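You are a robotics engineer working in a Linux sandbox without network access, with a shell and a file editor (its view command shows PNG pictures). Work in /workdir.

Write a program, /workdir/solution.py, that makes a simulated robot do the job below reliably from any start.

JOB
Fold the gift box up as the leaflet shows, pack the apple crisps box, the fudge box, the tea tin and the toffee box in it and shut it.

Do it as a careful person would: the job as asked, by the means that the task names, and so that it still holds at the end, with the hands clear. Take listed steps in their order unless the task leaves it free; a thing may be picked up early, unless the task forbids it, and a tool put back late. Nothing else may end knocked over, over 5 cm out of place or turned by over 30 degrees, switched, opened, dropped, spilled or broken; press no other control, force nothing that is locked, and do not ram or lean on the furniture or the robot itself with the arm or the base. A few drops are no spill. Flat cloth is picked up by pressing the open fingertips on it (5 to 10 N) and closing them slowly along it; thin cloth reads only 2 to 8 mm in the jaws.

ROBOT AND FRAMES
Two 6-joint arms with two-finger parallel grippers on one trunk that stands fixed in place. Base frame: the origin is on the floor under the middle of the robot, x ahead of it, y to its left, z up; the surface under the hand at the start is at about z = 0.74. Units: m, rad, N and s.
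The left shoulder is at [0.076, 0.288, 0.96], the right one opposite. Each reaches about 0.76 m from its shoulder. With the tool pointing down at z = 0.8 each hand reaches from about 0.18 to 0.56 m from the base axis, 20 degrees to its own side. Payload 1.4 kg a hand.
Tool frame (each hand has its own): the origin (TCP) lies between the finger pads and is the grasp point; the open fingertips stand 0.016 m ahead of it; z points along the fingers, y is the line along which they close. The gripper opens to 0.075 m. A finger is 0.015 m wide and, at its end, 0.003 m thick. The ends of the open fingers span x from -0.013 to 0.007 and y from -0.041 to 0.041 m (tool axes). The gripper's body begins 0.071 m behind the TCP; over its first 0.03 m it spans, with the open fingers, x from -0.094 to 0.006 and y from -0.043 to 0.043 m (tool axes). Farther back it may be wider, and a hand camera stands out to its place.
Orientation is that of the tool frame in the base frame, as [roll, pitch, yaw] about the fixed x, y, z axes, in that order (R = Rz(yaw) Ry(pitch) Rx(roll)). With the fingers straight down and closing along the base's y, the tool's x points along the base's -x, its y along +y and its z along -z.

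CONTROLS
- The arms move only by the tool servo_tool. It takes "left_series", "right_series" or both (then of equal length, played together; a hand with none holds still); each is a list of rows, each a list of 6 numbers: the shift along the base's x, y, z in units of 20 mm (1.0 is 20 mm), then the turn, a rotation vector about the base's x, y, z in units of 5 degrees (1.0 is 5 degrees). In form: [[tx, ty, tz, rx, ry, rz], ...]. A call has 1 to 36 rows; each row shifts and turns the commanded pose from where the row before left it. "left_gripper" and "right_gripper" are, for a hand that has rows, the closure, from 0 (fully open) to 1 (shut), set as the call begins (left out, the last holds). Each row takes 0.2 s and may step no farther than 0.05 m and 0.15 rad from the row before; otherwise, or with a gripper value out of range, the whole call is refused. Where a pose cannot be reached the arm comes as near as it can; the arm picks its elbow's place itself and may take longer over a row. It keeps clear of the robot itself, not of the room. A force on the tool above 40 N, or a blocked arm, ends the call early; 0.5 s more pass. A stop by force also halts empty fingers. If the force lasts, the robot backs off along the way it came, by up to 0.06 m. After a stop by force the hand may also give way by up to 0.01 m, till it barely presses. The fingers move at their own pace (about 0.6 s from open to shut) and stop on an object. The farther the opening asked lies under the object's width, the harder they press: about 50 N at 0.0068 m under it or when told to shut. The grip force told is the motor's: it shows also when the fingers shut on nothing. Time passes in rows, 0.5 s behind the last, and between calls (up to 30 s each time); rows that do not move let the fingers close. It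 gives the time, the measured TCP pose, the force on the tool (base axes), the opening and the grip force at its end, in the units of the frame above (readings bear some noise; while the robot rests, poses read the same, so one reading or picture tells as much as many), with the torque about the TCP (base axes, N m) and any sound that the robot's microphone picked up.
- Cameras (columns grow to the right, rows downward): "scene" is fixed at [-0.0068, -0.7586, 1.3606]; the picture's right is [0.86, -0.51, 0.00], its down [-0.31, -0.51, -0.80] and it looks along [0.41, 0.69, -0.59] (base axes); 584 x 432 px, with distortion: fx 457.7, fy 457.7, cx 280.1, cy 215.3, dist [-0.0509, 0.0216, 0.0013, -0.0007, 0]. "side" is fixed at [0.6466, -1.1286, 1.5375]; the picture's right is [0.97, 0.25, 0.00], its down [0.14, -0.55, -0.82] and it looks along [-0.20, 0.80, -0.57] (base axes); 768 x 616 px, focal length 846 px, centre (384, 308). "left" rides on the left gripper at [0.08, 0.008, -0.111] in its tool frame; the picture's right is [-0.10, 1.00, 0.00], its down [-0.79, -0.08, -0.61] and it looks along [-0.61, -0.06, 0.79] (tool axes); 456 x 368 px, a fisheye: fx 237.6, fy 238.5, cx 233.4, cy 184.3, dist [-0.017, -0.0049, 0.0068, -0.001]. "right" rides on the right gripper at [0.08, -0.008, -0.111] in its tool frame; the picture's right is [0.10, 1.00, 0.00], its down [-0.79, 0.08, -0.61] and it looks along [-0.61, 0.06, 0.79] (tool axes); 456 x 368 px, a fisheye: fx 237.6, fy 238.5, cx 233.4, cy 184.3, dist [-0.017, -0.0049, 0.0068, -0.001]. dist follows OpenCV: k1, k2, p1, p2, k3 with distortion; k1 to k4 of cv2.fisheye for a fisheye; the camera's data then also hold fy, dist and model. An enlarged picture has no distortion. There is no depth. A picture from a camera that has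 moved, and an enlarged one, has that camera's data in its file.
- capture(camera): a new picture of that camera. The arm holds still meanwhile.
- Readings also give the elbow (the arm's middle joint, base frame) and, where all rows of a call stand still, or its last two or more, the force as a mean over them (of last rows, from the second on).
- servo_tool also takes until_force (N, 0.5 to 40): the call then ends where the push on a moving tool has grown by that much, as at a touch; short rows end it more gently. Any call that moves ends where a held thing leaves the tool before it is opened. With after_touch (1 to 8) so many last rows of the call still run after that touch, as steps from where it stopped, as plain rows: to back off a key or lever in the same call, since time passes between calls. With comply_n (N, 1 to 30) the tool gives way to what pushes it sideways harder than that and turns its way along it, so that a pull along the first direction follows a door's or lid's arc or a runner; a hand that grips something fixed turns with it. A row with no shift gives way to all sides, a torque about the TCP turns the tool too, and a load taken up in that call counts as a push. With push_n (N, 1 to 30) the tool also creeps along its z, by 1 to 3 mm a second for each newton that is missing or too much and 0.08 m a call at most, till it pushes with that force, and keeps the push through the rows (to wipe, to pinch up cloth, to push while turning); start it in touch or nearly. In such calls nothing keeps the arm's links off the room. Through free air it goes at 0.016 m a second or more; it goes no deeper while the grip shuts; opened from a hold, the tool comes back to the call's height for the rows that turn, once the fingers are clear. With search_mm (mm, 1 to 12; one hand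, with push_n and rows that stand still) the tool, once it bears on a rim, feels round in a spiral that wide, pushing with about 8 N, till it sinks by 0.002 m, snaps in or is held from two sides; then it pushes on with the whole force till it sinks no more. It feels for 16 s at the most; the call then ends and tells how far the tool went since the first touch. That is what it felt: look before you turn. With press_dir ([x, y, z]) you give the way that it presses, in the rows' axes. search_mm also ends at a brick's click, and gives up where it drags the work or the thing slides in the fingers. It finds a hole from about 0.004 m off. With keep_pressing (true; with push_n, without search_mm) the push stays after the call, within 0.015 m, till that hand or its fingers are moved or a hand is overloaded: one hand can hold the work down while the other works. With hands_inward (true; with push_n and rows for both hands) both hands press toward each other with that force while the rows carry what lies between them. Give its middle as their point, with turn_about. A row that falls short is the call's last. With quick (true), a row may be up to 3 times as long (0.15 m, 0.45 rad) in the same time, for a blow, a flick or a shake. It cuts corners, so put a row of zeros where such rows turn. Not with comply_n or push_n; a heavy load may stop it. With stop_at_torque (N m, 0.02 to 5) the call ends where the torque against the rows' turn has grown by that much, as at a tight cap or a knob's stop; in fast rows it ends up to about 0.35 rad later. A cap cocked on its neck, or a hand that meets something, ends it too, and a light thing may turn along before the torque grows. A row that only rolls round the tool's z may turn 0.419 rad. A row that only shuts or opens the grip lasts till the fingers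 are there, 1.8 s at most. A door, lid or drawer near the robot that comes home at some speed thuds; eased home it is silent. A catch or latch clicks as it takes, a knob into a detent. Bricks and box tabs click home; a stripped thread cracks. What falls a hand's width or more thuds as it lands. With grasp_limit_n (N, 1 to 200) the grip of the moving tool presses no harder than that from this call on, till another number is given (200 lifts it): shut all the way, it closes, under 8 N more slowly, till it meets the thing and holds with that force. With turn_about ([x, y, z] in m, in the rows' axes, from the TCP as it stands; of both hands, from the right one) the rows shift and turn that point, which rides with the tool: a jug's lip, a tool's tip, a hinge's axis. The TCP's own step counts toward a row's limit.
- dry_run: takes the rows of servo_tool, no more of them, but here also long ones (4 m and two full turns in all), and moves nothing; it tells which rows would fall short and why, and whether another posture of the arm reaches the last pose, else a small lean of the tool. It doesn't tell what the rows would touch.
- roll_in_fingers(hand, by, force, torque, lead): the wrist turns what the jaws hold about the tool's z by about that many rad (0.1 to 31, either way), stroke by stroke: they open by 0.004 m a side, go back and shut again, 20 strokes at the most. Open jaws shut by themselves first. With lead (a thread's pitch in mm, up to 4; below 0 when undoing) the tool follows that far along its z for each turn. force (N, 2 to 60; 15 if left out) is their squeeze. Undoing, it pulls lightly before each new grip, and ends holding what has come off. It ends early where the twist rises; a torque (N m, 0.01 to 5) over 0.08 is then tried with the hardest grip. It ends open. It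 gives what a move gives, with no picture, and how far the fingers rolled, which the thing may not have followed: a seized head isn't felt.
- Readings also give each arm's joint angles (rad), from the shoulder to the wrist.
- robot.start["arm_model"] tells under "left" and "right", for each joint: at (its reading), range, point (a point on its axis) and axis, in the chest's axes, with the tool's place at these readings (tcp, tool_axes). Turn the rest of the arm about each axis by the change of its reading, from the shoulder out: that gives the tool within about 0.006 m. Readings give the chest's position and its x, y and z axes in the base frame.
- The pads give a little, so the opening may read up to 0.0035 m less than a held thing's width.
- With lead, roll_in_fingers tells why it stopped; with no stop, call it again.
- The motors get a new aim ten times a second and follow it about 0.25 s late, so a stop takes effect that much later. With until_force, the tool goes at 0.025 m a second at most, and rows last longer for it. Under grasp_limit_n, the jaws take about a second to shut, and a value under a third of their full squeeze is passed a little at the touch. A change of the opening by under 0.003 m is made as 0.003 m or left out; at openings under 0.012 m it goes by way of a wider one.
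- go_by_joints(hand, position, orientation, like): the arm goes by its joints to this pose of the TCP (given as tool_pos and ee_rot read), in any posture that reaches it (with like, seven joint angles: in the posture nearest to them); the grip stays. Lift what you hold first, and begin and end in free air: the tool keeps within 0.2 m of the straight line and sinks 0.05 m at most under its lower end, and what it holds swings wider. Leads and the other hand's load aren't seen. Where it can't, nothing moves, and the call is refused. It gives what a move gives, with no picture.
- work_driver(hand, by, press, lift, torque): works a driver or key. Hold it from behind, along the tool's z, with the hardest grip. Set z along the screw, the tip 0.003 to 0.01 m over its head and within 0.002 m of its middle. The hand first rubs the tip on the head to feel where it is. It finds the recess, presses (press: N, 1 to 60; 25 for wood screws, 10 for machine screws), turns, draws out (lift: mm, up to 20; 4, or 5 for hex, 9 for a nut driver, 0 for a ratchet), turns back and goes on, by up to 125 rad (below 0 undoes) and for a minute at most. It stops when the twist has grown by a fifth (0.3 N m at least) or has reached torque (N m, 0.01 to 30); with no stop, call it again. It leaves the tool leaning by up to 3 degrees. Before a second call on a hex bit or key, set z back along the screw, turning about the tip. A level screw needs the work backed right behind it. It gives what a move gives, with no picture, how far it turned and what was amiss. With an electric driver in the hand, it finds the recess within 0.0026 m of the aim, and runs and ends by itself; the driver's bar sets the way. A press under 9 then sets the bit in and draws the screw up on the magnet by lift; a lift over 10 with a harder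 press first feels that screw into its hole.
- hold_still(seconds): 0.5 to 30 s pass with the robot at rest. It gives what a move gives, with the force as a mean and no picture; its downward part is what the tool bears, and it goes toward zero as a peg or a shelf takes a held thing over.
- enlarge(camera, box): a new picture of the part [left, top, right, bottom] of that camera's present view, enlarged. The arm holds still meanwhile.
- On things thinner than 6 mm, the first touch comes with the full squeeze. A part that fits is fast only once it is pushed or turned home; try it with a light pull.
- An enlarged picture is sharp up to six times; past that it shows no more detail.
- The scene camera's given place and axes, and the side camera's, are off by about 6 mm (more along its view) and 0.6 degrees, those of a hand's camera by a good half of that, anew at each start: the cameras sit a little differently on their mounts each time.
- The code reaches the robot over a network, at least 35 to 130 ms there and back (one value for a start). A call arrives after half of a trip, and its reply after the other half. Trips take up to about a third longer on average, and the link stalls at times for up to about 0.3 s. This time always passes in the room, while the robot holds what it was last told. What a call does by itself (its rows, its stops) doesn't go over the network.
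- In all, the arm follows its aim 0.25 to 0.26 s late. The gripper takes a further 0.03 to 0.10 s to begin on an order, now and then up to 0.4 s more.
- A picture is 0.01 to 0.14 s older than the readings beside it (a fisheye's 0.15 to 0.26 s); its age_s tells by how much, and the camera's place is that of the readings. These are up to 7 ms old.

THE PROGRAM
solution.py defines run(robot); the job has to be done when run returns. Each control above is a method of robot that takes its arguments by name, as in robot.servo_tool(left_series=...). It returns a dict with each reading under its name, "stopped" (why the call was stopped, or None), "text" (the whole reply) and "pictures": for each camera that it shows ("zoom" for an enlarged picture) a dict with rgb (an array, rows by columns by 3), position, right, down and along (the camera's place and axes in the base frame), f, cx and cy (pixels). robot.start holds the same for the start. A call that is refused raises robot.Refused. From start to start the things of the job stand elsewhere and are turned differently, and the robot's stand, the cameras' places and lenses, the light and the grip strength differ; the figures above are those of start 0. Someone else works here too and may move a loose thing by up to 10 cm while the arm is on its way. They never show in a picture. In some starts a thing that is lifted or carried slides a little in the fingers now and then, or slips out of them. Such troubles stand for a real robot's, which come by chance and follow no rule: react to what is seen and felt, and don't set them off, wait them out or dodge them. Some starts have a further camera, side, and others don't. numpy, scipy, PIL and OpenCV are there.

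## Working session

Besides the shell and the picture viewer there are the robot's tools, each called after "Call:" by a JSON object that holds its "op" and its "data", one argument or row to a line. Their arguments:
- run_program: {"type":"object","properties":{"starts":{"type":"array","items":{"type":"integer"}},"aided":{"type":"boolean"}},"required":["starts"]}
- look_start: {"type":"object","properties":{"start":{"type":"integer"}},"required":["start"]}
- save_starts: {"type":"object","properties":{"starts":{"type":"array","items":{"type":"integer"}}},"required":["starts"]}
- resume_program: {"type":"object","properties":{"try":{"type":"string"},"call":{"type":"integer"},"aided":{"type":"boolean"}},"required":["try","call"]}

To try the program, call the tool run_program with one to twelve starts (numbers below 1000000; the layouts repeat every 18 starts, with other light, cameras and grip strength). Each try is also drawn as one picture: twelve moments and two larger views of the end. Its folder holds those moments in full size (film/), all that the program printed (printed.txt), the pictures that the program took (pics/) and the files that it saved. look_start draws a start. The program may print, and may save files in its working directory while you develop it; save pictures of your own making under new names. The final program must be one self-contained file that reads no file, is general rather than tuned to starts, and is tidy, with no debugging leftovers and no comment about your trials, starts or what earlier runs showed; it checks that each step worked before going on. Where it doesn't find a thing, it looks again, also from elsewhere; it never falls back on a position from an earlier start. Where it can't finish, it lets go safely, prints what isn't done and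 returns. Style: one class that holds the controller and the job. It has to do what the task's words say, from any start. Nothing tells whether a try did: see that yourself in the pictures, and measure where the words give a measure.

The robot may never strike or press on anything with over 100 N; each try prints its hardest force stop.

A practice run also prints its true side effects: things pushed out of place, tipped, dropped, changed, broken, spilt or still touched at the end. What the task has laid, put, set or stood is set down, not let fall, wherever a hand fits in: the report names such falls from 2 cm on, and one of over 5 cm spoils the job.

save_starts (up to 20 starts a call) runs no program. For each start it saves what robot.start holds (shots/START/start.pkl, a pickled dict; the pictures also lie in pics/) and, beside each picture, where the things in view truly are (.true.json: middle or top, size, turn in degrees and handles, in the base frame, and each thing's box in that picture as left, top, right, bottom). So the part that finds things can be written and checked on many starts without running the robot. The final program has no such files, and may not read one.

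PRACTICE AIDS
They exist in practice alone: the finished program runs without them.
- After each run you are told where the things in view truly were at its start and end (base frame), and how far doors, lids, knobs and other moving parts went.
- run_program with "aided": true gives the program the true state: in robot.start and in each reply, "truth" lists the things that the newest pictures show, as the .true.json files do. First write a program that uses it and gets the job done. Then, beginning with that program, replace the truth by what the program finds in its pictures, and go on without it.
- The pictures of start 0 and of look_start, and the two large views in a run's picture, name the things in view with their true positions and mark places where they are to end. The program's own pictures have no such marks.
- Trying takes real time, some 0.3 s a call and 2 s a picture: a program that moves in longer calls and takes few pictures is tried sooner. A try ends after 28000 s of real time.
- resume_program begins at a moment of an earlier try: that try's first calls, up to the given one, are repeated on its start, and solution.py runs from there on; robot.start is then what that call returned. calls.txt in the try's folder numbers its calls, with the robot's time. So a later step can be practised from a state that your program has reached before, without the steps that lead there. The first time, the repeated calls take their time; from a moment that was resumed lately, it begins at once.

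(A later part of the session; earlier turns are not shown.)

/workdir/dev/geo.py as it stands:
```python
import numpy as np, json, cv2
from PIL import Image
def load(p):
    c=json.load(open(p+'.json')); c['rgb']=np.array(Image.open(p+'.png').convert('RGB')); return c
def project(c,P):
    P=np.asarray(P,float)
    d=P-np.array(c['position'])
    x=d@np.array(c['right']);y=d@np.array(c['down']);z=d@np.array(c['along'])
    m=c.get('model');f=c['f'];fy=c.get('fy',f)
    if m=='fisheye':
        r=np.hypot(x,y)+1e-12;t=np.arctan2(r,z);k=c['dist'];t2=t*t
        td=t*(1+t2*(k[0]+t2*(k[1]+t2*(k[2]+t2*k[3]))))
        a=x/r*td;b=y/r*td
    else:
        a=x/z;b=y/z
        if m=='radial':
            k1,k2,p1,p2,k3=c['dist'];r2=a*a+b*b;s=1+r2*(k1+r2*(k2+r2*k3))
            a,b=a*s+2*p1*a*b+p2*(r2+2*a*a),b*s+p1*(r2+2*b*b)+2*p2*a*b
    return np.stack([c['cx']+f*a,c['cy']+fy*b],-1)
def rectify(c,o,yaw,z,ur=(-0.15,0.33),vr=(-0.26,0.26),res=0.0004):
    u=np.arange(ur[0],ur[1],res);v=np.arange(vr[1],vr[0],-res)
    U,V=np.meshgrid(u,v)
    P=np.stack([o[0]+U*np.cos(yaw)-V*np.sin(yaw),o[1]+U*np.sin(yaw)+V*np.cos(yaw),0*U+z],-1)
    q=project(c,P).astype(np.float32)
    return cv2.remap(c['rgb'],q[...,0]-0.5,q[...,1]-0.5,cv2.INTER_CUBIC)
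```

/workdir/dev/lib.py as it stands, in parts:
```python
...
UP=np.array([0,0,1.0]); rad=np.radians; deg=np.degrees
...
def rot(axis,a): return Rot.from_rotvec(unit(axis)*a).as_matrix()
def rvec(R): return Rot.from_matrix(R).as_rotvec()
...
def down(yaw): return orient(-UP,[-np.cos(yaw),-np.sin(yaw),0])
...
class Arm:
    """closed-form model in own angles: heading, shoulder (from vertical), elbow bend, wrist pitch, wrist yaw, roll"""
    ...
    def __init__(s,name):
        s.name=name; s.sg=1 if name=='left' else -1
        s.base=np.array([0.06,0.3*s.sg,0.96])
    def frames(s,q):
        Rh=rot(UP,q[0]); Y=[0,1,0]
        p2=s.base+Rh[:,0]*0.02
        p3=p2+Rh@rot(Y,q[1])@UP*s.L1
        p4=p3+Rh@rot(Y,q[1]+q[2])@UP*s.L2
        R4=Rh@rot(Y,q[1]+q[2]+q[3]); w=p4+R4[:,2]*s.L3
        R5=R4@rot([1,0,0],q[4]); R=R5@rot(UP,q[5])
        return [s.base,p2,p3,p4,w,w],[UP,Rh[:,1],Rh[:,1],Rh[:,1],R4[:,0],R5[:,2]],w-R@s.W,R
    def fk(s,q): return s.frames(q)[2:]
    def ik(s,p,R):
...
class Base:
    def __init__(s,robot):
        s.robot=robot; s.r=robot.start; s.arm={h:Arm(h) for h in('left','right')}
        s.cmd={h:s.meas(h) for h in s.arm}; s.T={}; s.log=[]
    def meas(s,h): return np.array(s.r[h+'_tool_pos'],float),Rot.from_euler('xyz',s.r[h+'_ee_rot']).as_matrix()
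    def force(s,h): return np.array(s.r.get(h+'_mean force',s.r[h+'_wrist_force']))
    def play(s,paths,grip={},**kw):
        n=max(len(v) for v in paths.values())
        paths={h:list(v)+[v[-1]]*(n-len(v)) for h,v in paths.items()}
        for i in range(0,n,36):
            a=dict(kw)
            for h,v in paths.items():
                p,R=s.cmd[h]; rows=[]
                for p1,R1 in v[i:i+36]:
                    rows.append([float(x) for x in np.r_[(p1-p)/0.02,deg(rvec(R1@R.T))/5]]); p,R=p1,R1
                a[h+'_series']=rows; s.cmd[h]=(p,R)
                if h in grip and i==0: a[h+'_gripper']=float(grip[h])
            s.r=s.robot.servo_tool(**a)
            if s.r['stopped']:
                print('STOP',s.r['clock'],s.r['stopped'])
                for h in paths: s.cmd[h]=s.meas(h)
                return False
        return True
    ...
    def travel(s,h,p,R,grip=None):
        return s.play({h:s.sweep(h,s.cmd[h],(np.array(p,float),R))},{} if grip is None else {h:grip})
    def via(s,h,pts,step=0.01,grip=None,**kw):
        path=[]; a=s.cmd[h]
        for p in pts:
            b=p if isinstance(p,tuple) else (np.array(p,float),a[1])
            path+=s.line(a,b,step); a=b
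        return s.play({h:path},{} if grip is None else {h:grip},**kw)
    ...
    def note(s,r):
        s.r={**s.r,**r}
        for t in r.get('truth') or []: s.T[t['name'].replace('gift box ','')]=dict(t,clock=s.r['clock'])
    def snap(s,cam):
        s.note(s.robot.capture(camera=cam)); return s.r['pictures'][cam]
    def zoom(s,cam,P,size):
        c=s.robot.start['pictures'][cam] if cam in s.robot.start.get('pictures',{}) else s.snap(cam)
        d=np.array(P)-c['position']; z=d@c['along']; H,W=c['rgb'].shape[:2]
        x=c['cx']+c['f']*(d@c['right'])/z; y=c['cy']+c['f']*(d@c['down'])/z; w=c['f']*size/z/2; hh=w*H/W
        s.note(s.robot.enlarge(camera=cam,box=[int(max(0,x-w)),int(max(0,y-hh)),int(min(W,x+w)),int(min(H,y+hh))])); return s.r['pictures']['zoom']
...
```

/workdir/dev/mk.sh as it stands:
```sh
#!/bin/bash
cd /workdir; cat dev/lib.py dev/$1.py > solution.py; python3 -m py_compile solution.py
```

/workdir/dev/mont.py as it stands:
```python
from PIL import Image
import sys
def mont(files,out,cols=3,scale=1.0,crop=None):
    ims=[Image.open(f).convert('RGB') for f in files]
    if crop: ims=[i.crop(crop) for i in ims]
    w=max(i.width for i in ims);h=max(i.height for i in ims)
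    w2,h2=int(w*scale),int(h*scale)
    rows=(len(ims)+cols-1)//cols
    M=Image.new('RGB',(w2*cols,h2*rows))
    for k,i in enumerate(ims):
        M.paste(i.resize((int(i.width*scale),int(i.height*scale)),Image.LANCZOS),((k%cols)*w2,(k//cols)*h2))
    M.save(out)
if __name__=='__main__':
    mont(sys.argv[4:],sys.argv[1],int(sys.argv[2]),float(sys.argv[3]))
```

View /workdir/pics/m.png

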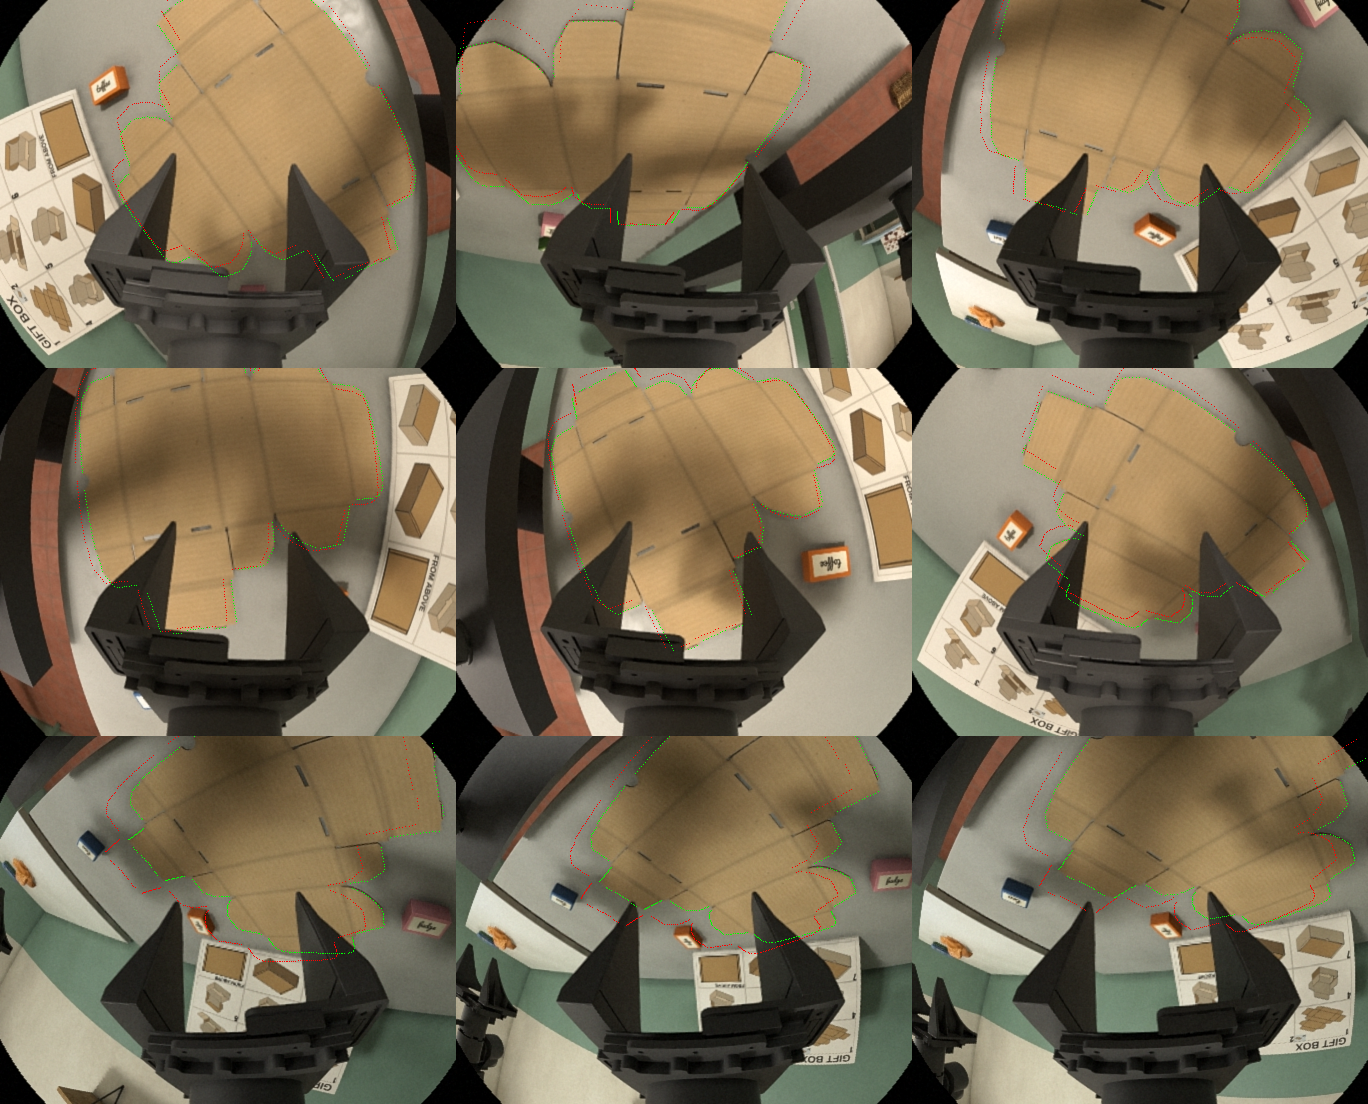

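```bash
cd /workdir; cat > dev/cal1.py <<'E'
import sys,pickle; sys.path.insert(0,'/workdir/dev')
from lib import *
from scipy.optimize import least_squares
D=pickle.load(open(sys.argv[1],'rb'))
def torque(A,q):
    pts,ax,p,R=A.frames(q)
    ms=[(1,1.47,(pts[1]+pts[2])/2),(2,0.98,(pts[2]+pts[3])/2),(3,0.47,pts[3]+(pts[4]-pts[3])*0.7+ax[4]*-0.04),(4,0.4,pts[4]),(5,0.7,p+R@[-0.044,0,-0.09])]
    return np.array([sum(np.cross(c-pts[j],[0,0,-9.81*m])@ax[j] for k,m,c in ms if k>=j) for j in range(6)])
for h in('right','left'):
    A=Arm(h); S=[]
    for d in D:
        if d['h']!=h or d['e']>0.4: continue
        p=np.array(d['r'][h+'_tool_pos']);R=Rot.from_euler('xyz',d['r'][h+'_ee_rot']).as_matrix();c=d['pic']
        C=np.stack([c['right'],c['down'],c['along']],1); q=A.ik(p,R)[0]
        S.append((q,torque(A,q),R.T@(c['position']-p),R.T@C,c['position']+d['x'][:3],Rot.from_rotvec(d['x'][3:]).as_matrix()@C,np.sign(A.ik(*d['cmd'])[0]-q)))
    print(h,'tau',np.min([s[1] for s in S],0),np.max([s[1] for s in S],0))
    names=dict(off=6,cam=6,comp=6,back=6,base=6,dirn=6,len=4,gain=6)
    def run(use):
        def un(x):
            P={};i=0
            for k,n in names.items():
                if k in use: P[k]=x[i:i+n];i+=n
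                else: P[k]=np.zeros(n)
            return P
        def f(x):
            P=un(x);out=[]
            A.L1,A.L2,A.L3=np.array([0.264,0.2523,0.074])+P['len'][:3]
            for q,t,cp,cR,tp,tR,dr in S:
                p,R=A.fk(q+P['off']+P['comp']*t*0.2+P['back']*np.tanh(t/0.03)+P['dirn']*dr+P['gain']*q)
                B=Rot.from_rotvec(P['base'][3:]).as_matrix(); p=A.base+B@(p-A.base)+P['base'][:3]; R=B@R
                M=R@Rot.from_rotvec(P['cam'][3:]).as_matrix()@cR; pc=p+R@(cp+P['cam'][:3]); rv=rvec(M@tR.T)
                out.append(np.r_[(pc-tp+np.cross(rv,tR[:,2]*0.15))*1000,deg(rv)*4])
            return np.r_[np.ravel(out),x/0.1]
        r=least_squares(f,np.zeros(sum(names[k] for k in use)));e=r.fun[:len(S)*6].reshape(-1,6)/[1,1,1,4,4,4]
        print(use,'rms',np.round(np.sqrt((e**2).mean(0)),2))
        for k,v in un(r.x).items():
            if k in use and use==USE[-1] or k in use and use==USE[2]: print('    ',k,np.round(np.r_[v[:3]*1000,deg(v[3:])] if k in('cam','base') else deg(v),2))
    USE=[['off','cam'],['off','cam','comp'],['off','cam','base'],['off','cam','comp','back'],['off','cam','base','dirn'],['off','cam','base','len'],['off','cam','base','gain'],['off','cam','base','comp'],['off','cam','base','comp','back']]
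    for u in USE: run(u)
E
python3 dev/cal1.py runs/005_start0/fit.pkl
```

```text
right tau [ 0.      2.8798  4.3852 -0.1869 -0.2147 -0.0016] [ 0.     10.6388  5.5726  0.6971  0.3398  0.0009]
['off', 'cam'] rms [1.9  2.51 1.61 0.21 0.26 0.16]
['off', 'cam', 'comp'] rms [1.38 2.2  1.11 0.31 0.26 0.19]
['off', 'cam', 'base'] rms [0.64 0.86 0.59 0.12 0.19 0.13]
     off [-0.25  0.33  0.89  1.38 -0.94  1.51]
     cam [ 3.97  2.99 -2.29  0.26 -0.14  1.52]
     base [11.16 -1.66 -0.12 -0.02 -0.61 -0.25]
['off', 'cam', 'comp', 'back'] rms [1.4  2.18 1.09 0.31 0.25 0.19]
['off', 'cam', 'base', 'dirn'] rms [0.65 0.84 0.61 0.12 0.17 0.13]
['off', 'cam', 'base', 'len'] rms [0.36 0.73 0.54 0.12 0.18 0.13]
['off', 'cam', 'base', 'gain'] rms [0.37 0.73 0.49 0.12 0.14 0.12]
['off', 'cam', 'base', 'comp'] rms [0.57 0.76 0.46 0.12 0.12 0.14]
['off', 'cam', 'base', 'comp', 'back'] rms [0.6  0.77 0.45 0.11 0.12 0.11]
     off [-0.27  0.1   0.33  1.64 -0.85  1.97]
     cam [ 3.93  2.17 -1.05  0.15 -0.18  1.07]
     comp [-0.    0.22  0.    3.31  2.72  0.02]
     back [-0.    0.1   0.33  0.05  0.04  3.92]
     base [11.18 -1.37 -0.93  0.23 -0.94 -0.27]
left tau [ 0.      7.458   5.0117  0.2185 -0.2348 -0.0017] [ 0.     12.7667  5.7666  0.9602  0.2717  0.0019]
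['off', 'cam'] rms [3.12 4.86 1.81 0.53 0.52 0.31]
['off', 'cam', 'comp'] rms [2.59 4.3  1.68 0.75 0.45 0.32]
['off', 'cam', 'base'] rms [0.97 0.81 0.47 0.12 0.09 0.12]
     off [ 0.56  0.14  0.31 -5.78  2.52  0.33]
     cam [ 3.5  -1.42  1.15  0.09  0.07  0.29]
     base [-24.05   1.82   1.72   0.2   -0.62   0.56]
['off', 'cam', 'comp', 'back'] rms [2.58 4.3  1.67 0.75 0.45 0.3 ]
['off', 'cam', 'base', 'dirn'] rms [0.93 0.7  0.47 0.12 0.09 0.11]
['off', 'cam', 'base', 'len'] rms [0.72 0.79 0.4  0.12 0.08 0.11]
['off', 'cam', 'base', 'gain'] rms [0.7  0.81 0.35 0.11 0.08 0.11]
['off', 'cam', 'base', 'comp'] rms [0.95 0.79 0.38 0.11 0.09 0.12]
['off', 'cam', 'base', 'comp', 'back'] rms [0.95 0.79 0.37 0.11 0.08 0.11]
     off [ 0.59 -0.11  0.12 -2.87  2.61  0.41]
     cam [ 3.46 -1.55  1.77  0.1   0.08  0.22]
     comp [-0.    0.21  0.21  0.85  1.35  0.01]
     back [-0.   -0.11  0.12 -2.87  0.08  2.09]
     base [-23.81   1.08   0.84  -0.04  -0.92   0.59]
```

```bash
cd /workdir; cat > dev/cal2.py <<'E'
import sys,pickle; sys.path.insert(0,'/workdir/dev')
from lib import *
from scipy.optimize import least_squares
D=pickle.load(open(sys.argv[1],'rb'))
exec(open('/workdir/dev/cal1.py').read().split("D=pickle")[1].split('\n',1)[1].split("for h in(")[0])
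Y=[0,1,0]
def fk(A,q,P):
    E=lambda k:Rot.from_rotvec(P[k]).as_matrix()
    R=E('r0');p=A.base+P['t0']
    R=R@rot(UP,q[0])@E('r1');p=p+R@([0.02,0,0]+P['t1'])
    R=R@rot(Y,q[1])@E('r2');p=p+R@([0,0,A.L1]+P['t2'])
    R=R@rot(Y,q[2])@E('r3');p=p+R@([0,0,A.L2]+P['t3'])
    R=R@rot(Y,q[3])@E('r4');p=p+R@([0,0,A.L3]+P['t4'])
    R=R@rot([1,0,0],q[4])@E('r5');p=p+R@P['t5']
    R=R@rot(UP,q[5]);return p-R@A.W,R
for h in('right','left'):
    A=Arm(h); S=[]
    for d in D:
        if d['h']!=h or d['e']>0.4: continue
        p=np.array(d['r'][h+'_tool_pos']);R=Rot.from_euler('xyz',d['r'][h+'_ee_rot']).as_matrix();c=d['pic']
        C=np.stack([c['right'],c['down'],c['along']],1); q=A.ik(p,R)[0]
        S.append((q,torque(A,q),R.T@(c['position']-p),R.T@C,c['position']+d['x'][:3],Rot.from_rotvec(d['x'][3:]).as_matrix()@C))
    names=dict(off=6,cam=6,comp=6,**{a+str(i):3 for a in 'tr' for i in range(6)})
    def run(use,show=False):
        def un(x):
            P={};i=0
            for k,n in names.items():
                if k in use: P[k]=x[i:i+n];i+=n
                else: P[k]=np.zeros(n)
            return P
        def f(x):
            P=un(x);out=[]
            for q,t,cp,cR,tp,tR in S:
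                p,R=fk(A,q+P['off']+P['comp']*t*0.2,P)
                M=R@Rot.from_rotvec(P['cam'][3:]).as_matrix()@cR; pc=p+R@(cp+P['cam'][:3]); rv=rvec(M@tR.T)
                out.append(np.r_[(pc-tp+np.cross(rv,tR[:,2]*0.15))*1000,deg(rv)*4])
            return np.r_[np.ravel(out),x/0.05]
        r=least_squares(f,np.zeros(sum(names[k] for k in use)),max_nfev=8);e=r.fun[:len(S)*6].reshape(-1,6)/[1,1,1,4,4,4]
        print(use[2:],'rms',np.round(np.sqrt((e**2).mean(0)),2))
        for k,v in un(r.x).items():
            if k in use and (show or k[0]=='t'): print('    ',k,np.round(np.r_[v[:3]*1000,deg(v[3:])] if k[0] in 'tc' and k!='comp' else deg(v),2))
    for i in range(6): run(['off','cam','r0','t%d'%i])
    run(['off','cam','comp','r0','t0','t1','t2','t3','t4'],True)
E
python3 dev/cal2.py runs/005_start0/fit.pkl
```

```text
['r0', 't0'] rms [0.64 0.86 0.59 0.12 0.19 0.13]
     t0 [11.16 -1.64 -0.1 ]
['r0', 't1'] rms [1.5  2.25 0.81 0.17 0.21 0.16]
     t1 [ 7.88 -2.39  1.68]
['r0', 't2'] rms [1.86 1.94 1.8  0.16 0.21 0.14]
     t2 [ 6.37 -3.1   4.51]
['r0', 't3'] rms [1.53 2.3  1.07 0.18 0.21 0.15]
     t3 [-8.93 -3.33  5.15]
['r0', 't4'] rms [1.48 1.85 1.21 0.15 0.2  0.15]
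     t4 [-10.47  -3.32  -5.  ]
['r0', 't5'] rms [1.42 2.08 1.22 0.2  0.23 0.17]
     t5 [-10.87  -1.84   1.94]
['comp', 'r0', 't0', 't1', 't2', 't3', 't4'] rms [0.32 0.68 0.26 0.11 0.11 0.14]
     off [-0.21  0.36  0.39  0.47 -0.95  1.7 ]
     cam [ 3.52  3.06 -5.55  0.19 -0.16  1.44]
     comp [-0.    0.17  0.97  3.15  0.03  0.03]
     t0 [15.24  0.43  0.28]
     t1 [-9.05 -0.04  0.11]
     t2 [-2.36 -0.04 -2.62]
     t3 [-5.24 -0.04  1.66]
     t4 [-3.96 -0.04  2.57]
     r0 [-0.04 -0.64 -0.21]
['r0', 't0'] rms [0.96 0.81 0.48 0.12 0.09 0.12]
     t0 [-24.01   1.82   1.43]
['r0', 't1'] rms [1.49 2.8  1.24 0.16 0.14 0.16]
     t1 [-22.47 -10.83  -6.79]
['r0', 't2'] rms [1.95 2.48 2.8  0.23 0.19 0.18]
     t2 [ -4.21 -12.98 -15.9 ]
['r0', 't3'] rms [1.83 3.52 2.14 0.25 0.22 0.19]
     t3 [ 16.46 -10.23 -14.74]
['r0', 't4'] rms [1.61 2.9  2.83 0.22 0.18 0.14]
     t4 [18.1  -9.71 -0.48]
['r0', 't5'] rms [1.33 2.47 2.95 0.32 0.21 0.18]
     t5 [17.79 -9.98 -4.66]
['comp', 'r0', 't0', 't1', 't2', 't3', 't4'] rms [0.68 0.79 0.35 0.12 0.08 0.11]
     off [ 0.52 -1.49 -1.65 -1.89  2.55  0.27]
     cam [ 3.28 -1.88 -1.31  0.07  0.09  0.25]
     comp [-0.   -0.03 -0.25  0.27  1.65  0.02]
     t0 [-20.45  -2.2   -0.15]
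     t1 [-0.89  0.14  0.1 ]
     t2 [10.17  0.14 -1.27]
     t3 [16.75  0.14 -3.58]
     t4 [ 1.97  0.14 -1.31]
     r0 [ 0.22 -0.68  0.52]
```

```bash
cd /workdir
python3 - <<'E'
p='/workdir/dev/lib.py';t=open(p).read()
t=t.replace("""        s.base=np.array([0.06,0.3*s.sg,0.96])
""","""        s.base=np.array([0.06,0.3*s.sg,0.96]); s.x=np.zeros(18)
    def true(s,p,R):
        p,R=s.fk(s.ik(p,R)[0]+s.x[:6]); B=Rot.from_rotvec(s.x[9:12]).as_matrix()
        return s.base+B@(p-s.base)+s.x[6:9],B@R
    def read(s,p,R):
        B=Rot.from_rotvec(s.x[9:12]).as_matrix()
        q,m=s.ik(s.base+B.T@(p-s.x[6:9]-s.base),B.T@R)
        if m<-0.02: print('LIMIT',s.name,p,q)
        return s.fk(q-s.x[:6])
""")
t=t.replace("""        s.cmd={h:s.meas(h) for h in s.arm}; s.T={}; s.log=[]
    def meas(s,h): return np.array(s.r[h+'_tool_pos'],float),Rot.from_euler('xyz',s.r[h+'_ee_rot']).as_matrix()
""","""        for h in cal: s.arm[h].x=np.array(cal[h])
        s.cmd={h:s.meas(h) for h in s.arm}; s.T={}; s.log=[]; s.cams=dict(robot.start.get('pictures',{}))
    def meas(s,h): return s.arm[h].true(np.array(s.r[h+'_tool_pos'],float),Rot.from_euler('xyz',s.r[h+'_ee_rot']).as_matrix())
    def frame(s,x,y,yaw): s.o=np.array([x,y,0.74]); s.Q=rot(UP,yaw); s.yaw=yaw
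    def pose(s,tip,R,at=(0,0,16)):
        R=s.Q@R; return s.o+s.Q@np.array(tip,float)/1000-R@np.array(at,float)/1000,R
    def tip(s,h,at=(0,0,16),cmd=False):
        p,R=s.cmd[h] if cmd else s.meas(h); return np.round(s.Q.T@(p+R@np.array(at,float)/1000-s.o)*1000,1)
    def tell(s,tag,h,at=(0,0,16)): print(tag,h[0],'cmd',s.tip(h,at,True),'is',s.tip(h,at),'F',np.round(s.Q.T@s.force(h),1))
    def see(s,tip,size=0.3,cam='side',parts=()):
        s.zoom(cam,s.o+s.Q@np.array(tip,float)/1000,size)
        now={k:t['now'] for k,t in s.T.items() if 'now' in t and t['clock']==s.r['clock'] and abs(t['now'])>1}
        b=s.T['gift box']; print('   t',s.r['clock'],now,'box',b['centre'],b['yaw'],b['tilt'])
""")
t=t.replace("def __init__(s,robot):","def __init__(s,robot,cal={}):")
t=t.replace("""                p,R=s.cmd[h]; rows=[]
                for p1,R1 in v[i:i+36]:
""","""                p,R=s.arm[h].read(*s.cmd[h]); rows=[]
                for b in v[i:i+36]:
                    p1,R1=s.arm[h].read(*b)
""").replace("s.cmd[h]=(p,R)\n","s.cmd[h]=b\n")
t=t.replace("c=s.robot.start['pictures'][cam] if cam in s.robot.start.get('pictures',{}) else s.snap(cam)","if cam not in s.cams: s.cams[cam]=s.snap(cam)\n        c=s.cams[cam]")
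t+='''CAL0={'right':[*rad([-0.25,0.33,0.89,1.38,-0.94,1.51]),0.01116,-0.00166,-0.00012,*rad([-0.02,-0.61,-0.25])]+[0]*6,
'left':[*rad([0.56,0.14,0.31,-5.78,2.52,0.33]),-0.02405,0.00182,0.00172,*rad([0.2,-0.62,0.56])]+[0]*6}
def tool(body,lean_to=0,lean=0):
    """box-frame orientation: body side toward azimuth body; the tool's top leans by lean toward azimuth lean_to (deg)"""
    a=rad(lean_to); return rot([-np.sin(a),np.cos(a),0],rad(lean))@down(rad(body))
'''
open(p,'w').write(t)
E
cat > dev/e2.py <<'E'
def run(robot):
    s=Base(robot,CAL0); s.note(robot.start); s.frame(0.342,-0.112,rad(15.6))
    L=tool(20,80,25); R=tool(90,180,15)
    s.travel('left',*s.pose([30,75,60],L),grip=1)
    for z in (20,8,5,3,1,-2,-5,-8):
        s.via('left',[s.pose([30,75,z],L)]*3); s.tell('hold','left')
    s.travel('right',*s.pose([-135,-60,80],R),grip=1)
    for z in (20,8,4,2,0,-2):
        s.via('right',[s.pose([-135,-60,z],R)]*3); s.tell('down','right')
    for u in (-130,-126,-123,-120,-117):
        s.via('right',[s.pose([u,-60,-1],R)]*3); s.tell('in','right')
    s.see([-80,-40,20],0.2)
    for a in (8,16,25,35,45,60):
        s.via('right',[s.pose([-61.5-56*np.cos(rad(a)),-60,56*np.sin(rad(a))],R)]*2,step=0.004); s.tell('arc%d'%a,'right')
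        s.see([-80,-40,20],0.2)
    s.via('right',[s.pose([-110,-60,80],R)]*3); s.see([-80,-40,20],0.2)
    s.r=robot.hold_still(seconds=10); s.see([-80,-40,20],0.2)
E
dev/mk.sh e2; cat > dev/last.sh <<'E'
#!/bin/bash
# usage: last.sh cols scale [glob]
cd /workdir; d=$(ls -d runs/* | tail -1); echo $d; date; python3 dev/mont.py pics/m.png $1 $2 $d/pics/${3:-*_zoom}.png
E
chmod +x dev/last.sh
```

```text
(no output)
```

Call:
{"op": "run_program", "data": {
  "starts": [0],
  "aided": true
}}

```text
start 0: the program ran to its end; ended at 50 s after 38 calls; force stops 0; side effects: gift box is still touched; picture: runs/006_start0/film.png
truly, at the start (base frame, m): gift box middle [0.342, -0.112, 0.741], turned -74.0 degrees; apple crisps box middle [0.467, 0.264, 0.755], turned 56.0 degrees; gift box inside top [0.346, -0.111, 0.743], turned -74.0 degrees; fudge box middle [0.469, 0.147, 0.753], turned 85.0 degrees; tea tin middle [0.338, -0.477, 0.756], turned -158.0 degrees; toffee box middle [0.572, -0.274, 0.752], turned 176.0 degrees; gift box left wall top middle [0.296, 0.052, 0.741], turned to 0.0 degrees (shut 90.0, open 0.0); gift box left inner wall middle [0.287, 0.085, 0.741], turned to 0.0 degrees (shut 90.0, open 0.0); gift box left outer wall middle [0.306, 0.018, 0.741], turned to 0.0 degrees (shut 90.0, open 0.0); gift box left back ear middle [0.396, 0.036, 0.741], turned to 0.0 degrees (shut 90.0, open 0.0); gift box left front ear middle [0.219, -0.014, 0.741], turned to -0.0 degrees (shut 90.0, open 0.0); gift box right front ear middle [0.287, -0.259, 0.741], turned to -0.0 degrees (shut 90.0, open 0.0); gift box right outer wall middle [0.378, -0.242, 0.741], turned to 0.0 degrees (shut 90.0, open 0.0); gift box left lid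 wing middle [0.489, 0.049, 0.741], turned to 0.0 degrees (shut 90.0, open 0.0); gift box right wall top middle [0.387, -0.275, 0.741], turned to 0.0 degrees (shut 90.0, open 0.0); gift box back wall middle [0.431, -0.087, 0.741], turned to -0.0 degrees (shut 90.0, open 0.0)
truly, at the end (base frame, m): gift box middle [0.343, -0.115, 0.741], turned -74.0 degrees; apple crisps box middle [0.467, 0.264, 0.755], turned 56.0 degrees; gift box inside top [0.346, -0.113, 0.743], turned -74.0 degrees; fudge box middle [0.469, 0.147, 0.753], turned 85.0 degrees; tea tin middle [0.338, -0.477, 0.756], turned -158.0 degrees; toffee box middle [0.572, -0.274, 0.752], turned 176.0 degrees; gift box left outer wall middle [0.306, 0.016, 0.741], turned to 0.0 degrees (shut 90.0, open 0.0); gift box left back ear middle [0.397, 0.033, 0.742], turned to 0.0 degrees (shut 90.0, open 0.0); gift box left wall top middle [0.297, 0.049, 0.742], turned to -0.0 degrees (shut 90.0, open 0.0); gift box back wall middle [0.432, -0.089, 0.741], turned to 0.0 degrees (shut 90.0, open 0.0); gift box left inner wall middle [0.288, 0.082, 0.742], turned to 0.0 degrees (shut 90.0, open 0.0); gift box left front ear middle [0.22, -0.016, 0.742], turned to 0.0 degrees (shut 90.0, open 0.0); gift box front wall middle [0.253, -0.139, 0.742], turned to 0.0 degrees (shut 90.0, open 0.0); gift box right front ear middle [0.289, -0.262, 0.742], turned to 0.0 degrees (shut 90.0, open 0.0); gift box left lid wing middle [0.49, 0.046, 0.742], turned to 0.0 degrees (shut 90.0, open 0.0); gift box lid middle [0.52, -0.065, 0.741], turned to -0.0 degrees (shut 90.0, open 0.0)
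truly, parts that move: gift box left wall top turns from 90 (shut) to 0 (open) degrees: 0 at the start, 0 to 0 on the way, -0 at the end; gift box left inner wall turns from 90 (shut) to 0 (open) degrees: 0 at the start, 0 to 0 on the way, 0 at the end; gift box left outer wall turns from 90 (shut) to 0 (open) degrees: 0 at the start, 0 to 0 on the way, 0 at the end; gift box left back ear turns from 90 (shut) to 0 (open) degrees: 0 at the start, 0 to 0 on the way, 0 at the end; gift box left front ear turns from 90 (shut) to 0 (open) degrees: -0 at the start, -0 to -0 on the way, 0 at the end; gift box right front ear turns from 90 (shut) to 0 (open) degrees: -0 at the start, -0 to -0 on the way, 0 at the end; gift box right outer wall turns from 90 (shut) to 0 (open) degrees: 0 at the start, 0 to 0 on the way, 0 at the end; gift box left lid wing turns from 90 (shut) to 0 (open) degrees: 0 at the start, 0 to 0 on the way, 0 at the end
hold l cmd [30. 75. 20.] is [29.6 74.2 22.2] F [-0.1  0.2  1.1]
hold l cmd [30. 75.  8.] is [30.2 74.2  9.1] F [0.  0.1 1.1]
hold l cmd [30. 75.  5.] is [30.6 73.5  7.4] F [-0.2  0.   0.9]
hold l cmd [30. 75.  3.] is [30.2 74.1  4.6] F [-0.7  1.1  1.5]
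hold l cmd [30. 75.  1.] is [30.2 74.1  4.5] F [-0.1  0.5  1.8]
hold l cmd [30. 75. -2.] is [30.5 73.3  4.6] F [-0.1  0.3  2.3]
hold l cmd [30. 75. -5.] is [30.3 72.7  4.6] F [-0.3  1.8  4.2]
hold l cmd [30. 75. -8.] is [30.1 71.1  4.3] F [-1.1  2.4  5.2]
down r cmd [-135.  -60.   20.] is [-131.7  -62.2   43.1] F [-3.1 -1.4  0.8]
down r cmd [-135.  -60.    8.] is [-131.7  -62.5   43. ] F [-1.3  0.4  0.4]
down r cmd [-135.  -60.    4.] is [-131.7  -62.5   43. ] F [-0.5 -0.7  0.9]
down r cmd [-135.  -60.    2.] is [-131.7  -62.5   43. ] F [-0.5 -0.   0.5]
down r cmd [-135.  -60.    0.] is [-131.7  -62.5   43. ] F [-0.5 -0.3  0.7]
down r cmd [-135.  -60.   -2.] is [-131.7  -62.5   43. ] F [-0.6 -0.1  0.8]
in r cmd [-130.  -60.   -1.] is [-127.8  -64.5   42.8] F [-1.8  0.  -0.4]
in r cmd [-126.  -60.   -1.] is [-124.1  -64.5   42.4] F [-1.6  0.   0.1]
in r cmd [-123.  -60.   -1.] is [-121.   -65.3   42.1] F [-1.9 -0.5  1.2]
in r cmd [-120.  -60.   -1.] is [-117.2  -64.4   42.9] F [-1.7  0.   0.1]
in r cmd [-117.  -60.   -1.] is [-114.8  -64.7   42.7] F [-1.8 -0.   0.4]
   t 28.3 {} box [0.343, -0.114, 0.741] -74.0 0
arc8 r cmd [-117.   -60.     7.8] is [-113.6  -64.2   50.6] F [ 0.   0.5 -0.7]
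   t 29.8 {} box [0.343, -0.114, 0.741] -74.0 0
arc16 r cmd [-115.3  -60.    15.4] is [-112.2  -63.6   59.1] F [-0.8 -0.2 -0.9]
   t 31.1 {} box [0.343, -0.114, 0.741] -74.0 0
arc25 r cmd [-112.3  -60.    23.7] is [-109.9  -64.1   68.2] F [-0.8 -0.1 -0.2]
   t 32.6 {} box [0.343, -0.114, 0.741] -74.0 0
arc35 r cmd [-107.4  -60.    32.1] is [-104.4  -63.2   76.1] F [ 0.1 -0.3 -1.3]
   t 34.0 {} box [0.343, -0.114, 0.741] -74.0 0
arc45 r cmd [-101.1  -60.    39.6] is [-98.8 -64.3  82.7] F [ 1.6  2.6 -0.8]
   t 35.5 {} box [0.343, -0.114, 0.741] -74.0 0
arc60 r cmd [-89.5 -60.   48.5] is [-86.5 -63.9  92.8] F [-1.4 -0.  -1. ]
   t 37.2 {} box [0.343, -0.114, 0.741] -74.0 0
   t 39.1 {} box [0.343, -0.114, 0.741] -74.0 0
   t 49.7 {} box [0.343, -0.115, 0.741] -74.0 0
```

```bash
cd /workdir; dev/last.sh 3 0.6; head -22 $(ls -d runs/* | tail -1)/printed.txt
```

```text
runs/006_start0
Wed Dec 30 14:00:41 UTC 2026
hold l cmd [30. 75. 20.] is [29.6 74.2 22.2] F [-0.1  0.2  1.1]
hold l cmd [30. 75.  8.] is [30.2 74.2  9.1] F [0.  0.1 1.1]
hold l cmd [30. 75.  5.] is [30.6 73.5  7.4] F [-0.2  0.   0.9]
hold l cmd [30. 75.  3.] is [30.2 74.1  4.6] F [-0.7  1.1  1.5]
hold l cmd [30. 75.  1.] is [30.2 74.1  4.5] F [-0.1  0.5  1.8]
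hold l cmd [30. 75. -2.] is [30.5 73.3  4.6] F [-0.1  0.3  2.3]
hold l cmd [30. 75. -5.] is [30.3 72.7  4.6] F [-0.3  1.8  4.2]
hold l cmd [30. 75. -8.] is [30.1 71.1  4.3] F [-1.1  2.4  5.2]
down r cmd [-135.  -60.   20.] is [-131.7  -62.2   43.1] F [-3.1 -1.4  0.8]
down r cmd [-135.  -60.    8.] is [-131.7  -62.5   43. ] F [-1.3  0.4  0.4]
down r cmd [-135.  -60.    4.] is [-131.7  -62.5   43. ] F [-0.5 -0.7  0.9]
down r cmd [-135.  -60.    2.] is [-131.7  -62.5   43. ] F [-0.5 -0.   0.5]
down r cmd [-135.  -60.    0.] is [-131.7  -62.5   43. ] F [-0.5 -0.3  0.7]
down r cmd [-135.  -60.   -2.] is [-131.7  -62.5   43. ] F [-0.6 -0.1  0.8]
in r cmd [-130.  -60.   -1.] is [-127.8  -64.5   42.8] F [-1.8  0.  -0.4]
in r cmd [-126.  -60.   -1.] is [-124.1  -64.5   42.4] F [-1.6  0.   0.1]
in r cmd [-123.  -60.   -1.] is [-121.   -65.3   42.1] F [-1.9 -0.5  1.2]
in r cmd [-120.  -60.   -1.] is [-117.2  -64.4   42.9] F [-1.7  0.   0.1]
in r cmd [-117.  -60.   -1.] is [-114.8  -64.7   42.7] F [-1.8 -0.   0.4]
   t 28.3 {} box [0.343, -0.114, 0.741] -74.0 0
arc8 r cmd [-117.   -60.     7.8] is [-113.6  -64.2   50.6] F [ 0.   0.5 -0.7]
   t 29.8 {} box [0.343, -0.114, 0.741] -74.0 0
```

View /workdir/pics/m.png

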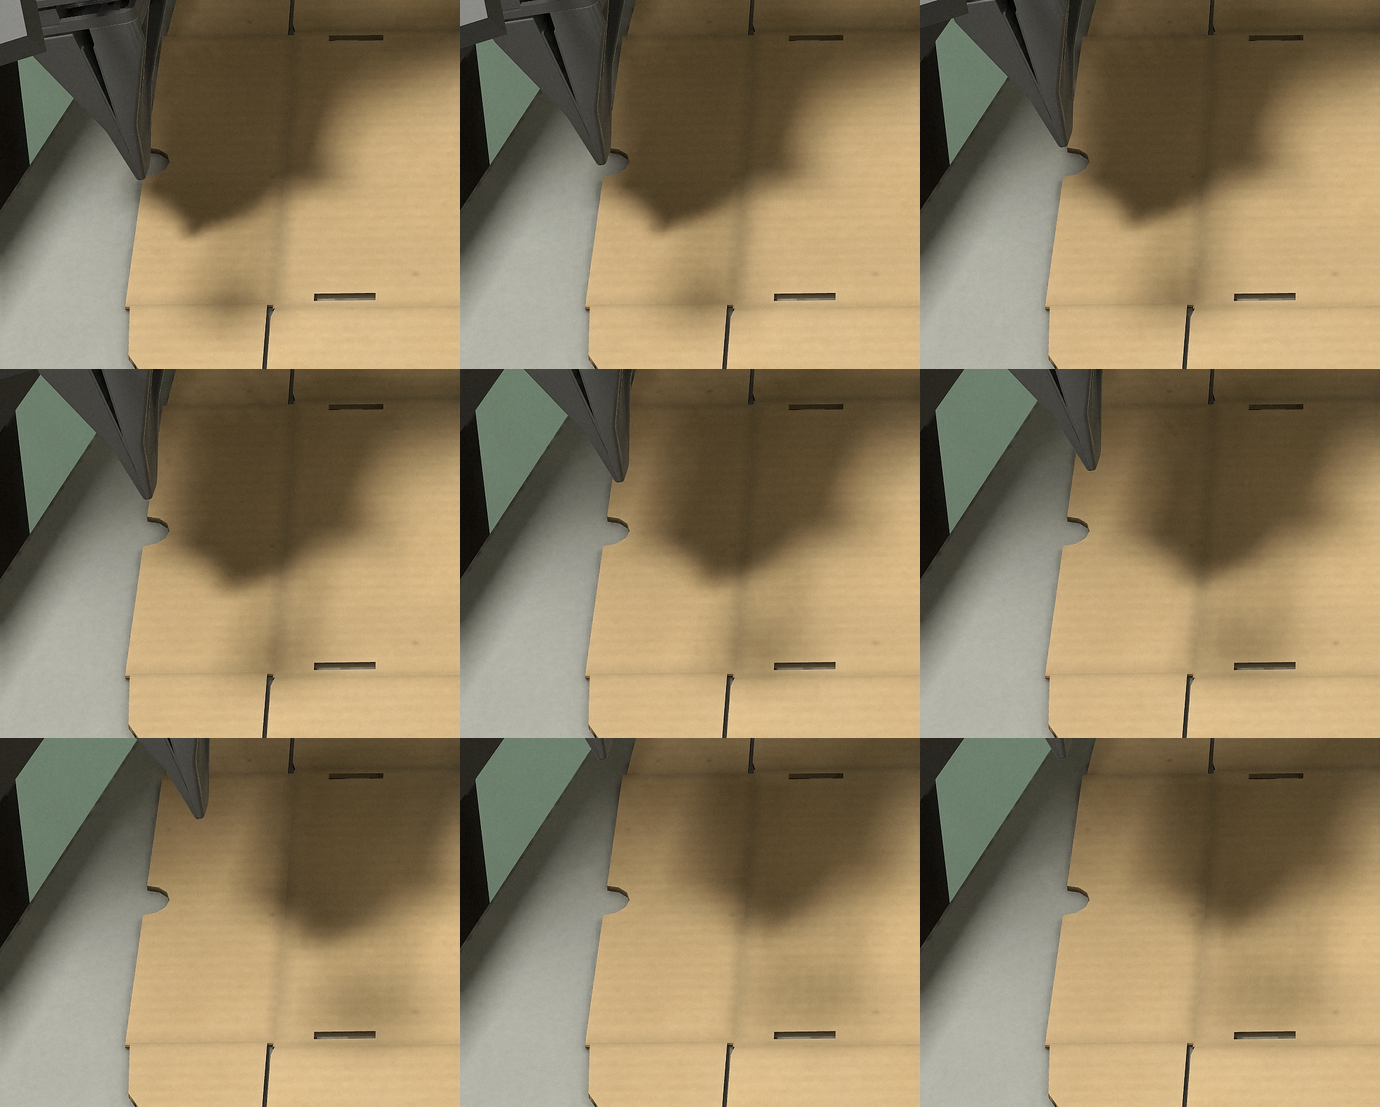

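```bash
cd /workdir; python3 - <<'E'
p='/workdir/dev/lib.py';t=open(p).read()
t=t.replace("""            if s.r['stopped']:
""","""            odd=[l for l in s.r['text'].split('\\n') if not l.startswith(('clock','left_','right_','chest','left joints','right joints'))]
            if odd: print('TEXT',s.r['clock'],odd)
            if s.r['stopped']:
""")
open(p,'w').write(t)
E
cat > dev/e3.py <<'E'
def run(robot):
    s=Base(robot,CAL0); s.note(robot.start); s.frame(0.342,-0.112,rad(15.6))
    s.via('right',[s.pose([-135,-60,5],tool(90,180,15))]*3); s.tell('down','right')
    print(s.r['text'])
    print(robot.dry_run(right_series=[[0,0,-0.5,0,0,0]]*3)['text'])
    s.snap('side'); s.snap('scene')
E
dev/mk.sh e3; head -14 runs/006_start0/calls.txt
```

```text
1 1.8 s servo_tool
2 3.6 s servo_tool
3 5.0 s servo_tool
4 6.2 s servo_tool
5 7.3 s servo_tool
6 8.5 s servo_tool
7 9.7 s servo_tool
8 10.9 s servo_tool
9 12.1 s servo_tool
10 15.7 s servo_tool
11 17.3 s servo_tool
12 18.1 s servo_tool
13 18.8 s servo_tool
14 20.0 s servo_tool
```

Call:
{"op": "resume_program", "data": {
  "try": "006_start0",
  "call": 10,
  "aided": true
}}

```text
start 0: the program ran to its end; ended at 18 s after 4 calls; force stops 0; side effects: gift box is still touched; picture: runs/007_start0/film.png
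truly, at the start (base frame, m): gift box middle [0.342, -0.112, 0.741], turned -74.0 degrees; apple crisps box middle [0.467, 0.264, 0.755], turned 56.0 degrees; gift box inside top [0.346, -0.111, 0.743], turned -74.0 degrees; fudge box middle [0.469, 0.147, 0.753], turned 85.0 degrees; tea tin middle [0.338, -0.477, 0.756], turned -158.0 degrees; toffee box middle [0.572, -0.274, 0.752], turned 176.0 degrees; gift box left wall top middle [0.296, 0.052, 0.741], turned to 0.0 degrees (shut 90.0, open 0.0); gift box left inner wall middle [0.287, 0.085, 0.741], turned to 0.0 degrees (shut 90.0, open 0.0); gift box left outer wall middle [0.306, 0.018, 0.741], turned to 0.0 degrees (shut 90.0, open 0.0); gift box left back ear middle [0.396, 0.036, 0.741], turned to 0.0 degrees (shut 90.0, open 0.0); gift box left front ear middle [0.219, -0.014, 0.741], turned to -0.0 degrees (shut 90.0, open 0.0); gift box right front ear middle [0.287, -0.259, 0.741], turned to -0.0 degrees (shut 90.0, open 0.0); gift box right outer wall middle [0.378, -0.242, 0.741], turned to 0.0 degrees (shut 90.0, open 0.0); gift box left lid wing middle [0.489, 0.049, 0.741], turned to 0.0 degrees (shut 90.0, open 0.0); gift box right wall top middle [0.387, -0.275, 0.741], turned to 0.0 degrees (shut 90.0, open 0.0); gift box back wall middle [0.431, -0.087, 0.741], turned to -0.0 degrees (shut 90.0, open 0.0)
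truly, at the end (base frame, m): gift box middle [0.343, -0.114, 0.741], turned -74.0 degrees; apple crisps box middle [0.467, 0.264, 0.755], turned 56.0 degrees; gift box inside top [0.346, -0.113, 0.743], turned -74.0 degrees; fudge box middle [0.469, 0.147, 0.753], turned 85.0 degrees; tea tin middle [0.338, -0.477, 0.756], turned -158.0 degrees; toffee box middle [0.572, -0.274, 0.752], turned 176.0 degrees; gift box left outer wall middle [0.306, 0.016, 0.742], turned to 0.0 degrees (shut 90.0, open 0.0); gift box left back ear middle [0.397, 0.033, 0.742], turned to 0.0 degrees (shut 90.0, open 0.0); gift box left wall top middle [0.297, 0.049, 0.742], turned to -0.0 degrees (shut 90.0, open 0.0); gift box front wall middle [0.253, -0.139, 0.742], turned to 0.0 degrees (shut 90.0, open 0.0); gift box back wall middle [0.432, -0.089, 0.741], turned to -0.0 degrees (shut 90.0, open 0.0); gift box right front ear middle [0.288, -0.262, 0.742], turned to 0.0 degrees (shut 90.0, open 0.0); gift box left inner wall middle [0.288, 0.082, 0.742], turned to -0.0 degrees (shut 90.0, open 0.0); gift box left front ear middle [0.22, -0.016, 0.742], turned to 0.0 degrees (shut 90.0, open 0.0); gift box left lid wing middle [0.49, 0.047, 0.742], turned to 0.0 degrees (shut 90.0, open 0.0); gift box right outer wall middle [0.379, -0.244, 0.742], turned to 0.0 degrees (shut 90.0, open 0.0)
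truly, parts that move: gift box left wall top turns from 90 (shut) to 0 (open) degrees: 0 at the start, 0 to 0 on the way, -0 at the end; gift box left inner wall turns from 90 (shut) to 0 (open) degrees: 0 at the start, 0 to 0 on the way, -0 at the end; gift box left outer wall turns from 90 (shut) to 0 (open) degrees: 0 at the start, 0 to 0 on the way, 0 at the end; gift box left back ear turns from 90 (shut) to 0 (open) degrees: 0 at the start, 0 to 0 on the way, 0 at the end; gift box left front ear turns from 90 (shut) to 0 (open) degrees: -0 at the start, -0 to -0 on the way, 0 at the end; gift box right front ear turns from 90 (shut) to 0 (open) degrees: -0 at the start, -0 to -0 on the way, 0 at the end; gift box right outer wall turns from 90 (shut) to 0 (open) degrees: 0 at the start, 0 to 0 on the way, 0 at the end; gift box left lid wing turns from 90 (shut) to 0 (open) degrees: 0 at the start, 0 to 0 on the way, 0 at the end
TEXT 17.3 ["right hand out of reach, approached as far as the arm can: row 5 (row 5: the arm would meet the robot's body; short by 0.01 m and 0.017 rad)"]
down r cmd [-135.  -60.    5.] is [-132.7  -61.3   53.6] F [0.6 0.4 0.1]
clock: 17.3
left_tool_pos: [0.3558, -0.0217, 0.7488]
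left_ee_rot: [-2.845, -0.225, -2.548]
left_wrist_force: [-1.8, 1.2, 4.0]
left_torque: [0.05, -0.04, 0.05]
left_opening: 0.0
left_grip_force: 38.6
left_joint angles: [0.62, 0.815, 0.0, 1.759, 0.356, 1.264, 1.278]
left_elbow: [0.233, 0.1769, 1.1411]
right_tool_pos: [0.2243, -0.1963, 0.8136]
right_ee_rot: [-2.852, 0.019, -1.314]
right_wrist_force: [0.5, 0.6, 0.1]
right_torque: [-0.01, 0.0, -0.04]
right_opening: 0.0
right_grip_force: 38.4
right_joint angles: [0.883, -0.195, 0.0, 2.765, 0.323, 1.724, -0.96]
right_elbow: [0.04, -0.324, 1.2191]
right hand out of reach, approached as far as the arm can: row 5 (row 5: the arm would meet the robot's body; short by 0.01 m and 0.017 rad)
right joints allow a turn about the tool's z of: [3.316, 0.0]
chest position: [-0.0001, -0.0, 0.9599]
chest axes: [[1.0, 0.0, 0.0], [0.0, 1.0, 0.0], [0.0, 0.0, 1.0]]
right hand would fall short: row 1, 2, 3 (row 1: the arm would meet the robot's body; short by 0.009 m and 0.0 rad; no clear posture reaches the last pose from here; it does with the tool turned by [0.122, 0.227, 0.052] rad about the base axes)
```

```bash
cd /workdir; dev/last.sh 2 1 '*_s*'; ls runs/007*/pics
```

```text
runs/007_start0
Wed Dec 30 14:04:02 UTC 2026
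017_side.json
017_side.png
018_scene.json
018_scene.png
```

```bash
cd /workdir; dev/last.sh 2 1 '*_s*'
```

```text
runs/007_start0
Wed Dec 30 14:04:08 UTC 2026
```

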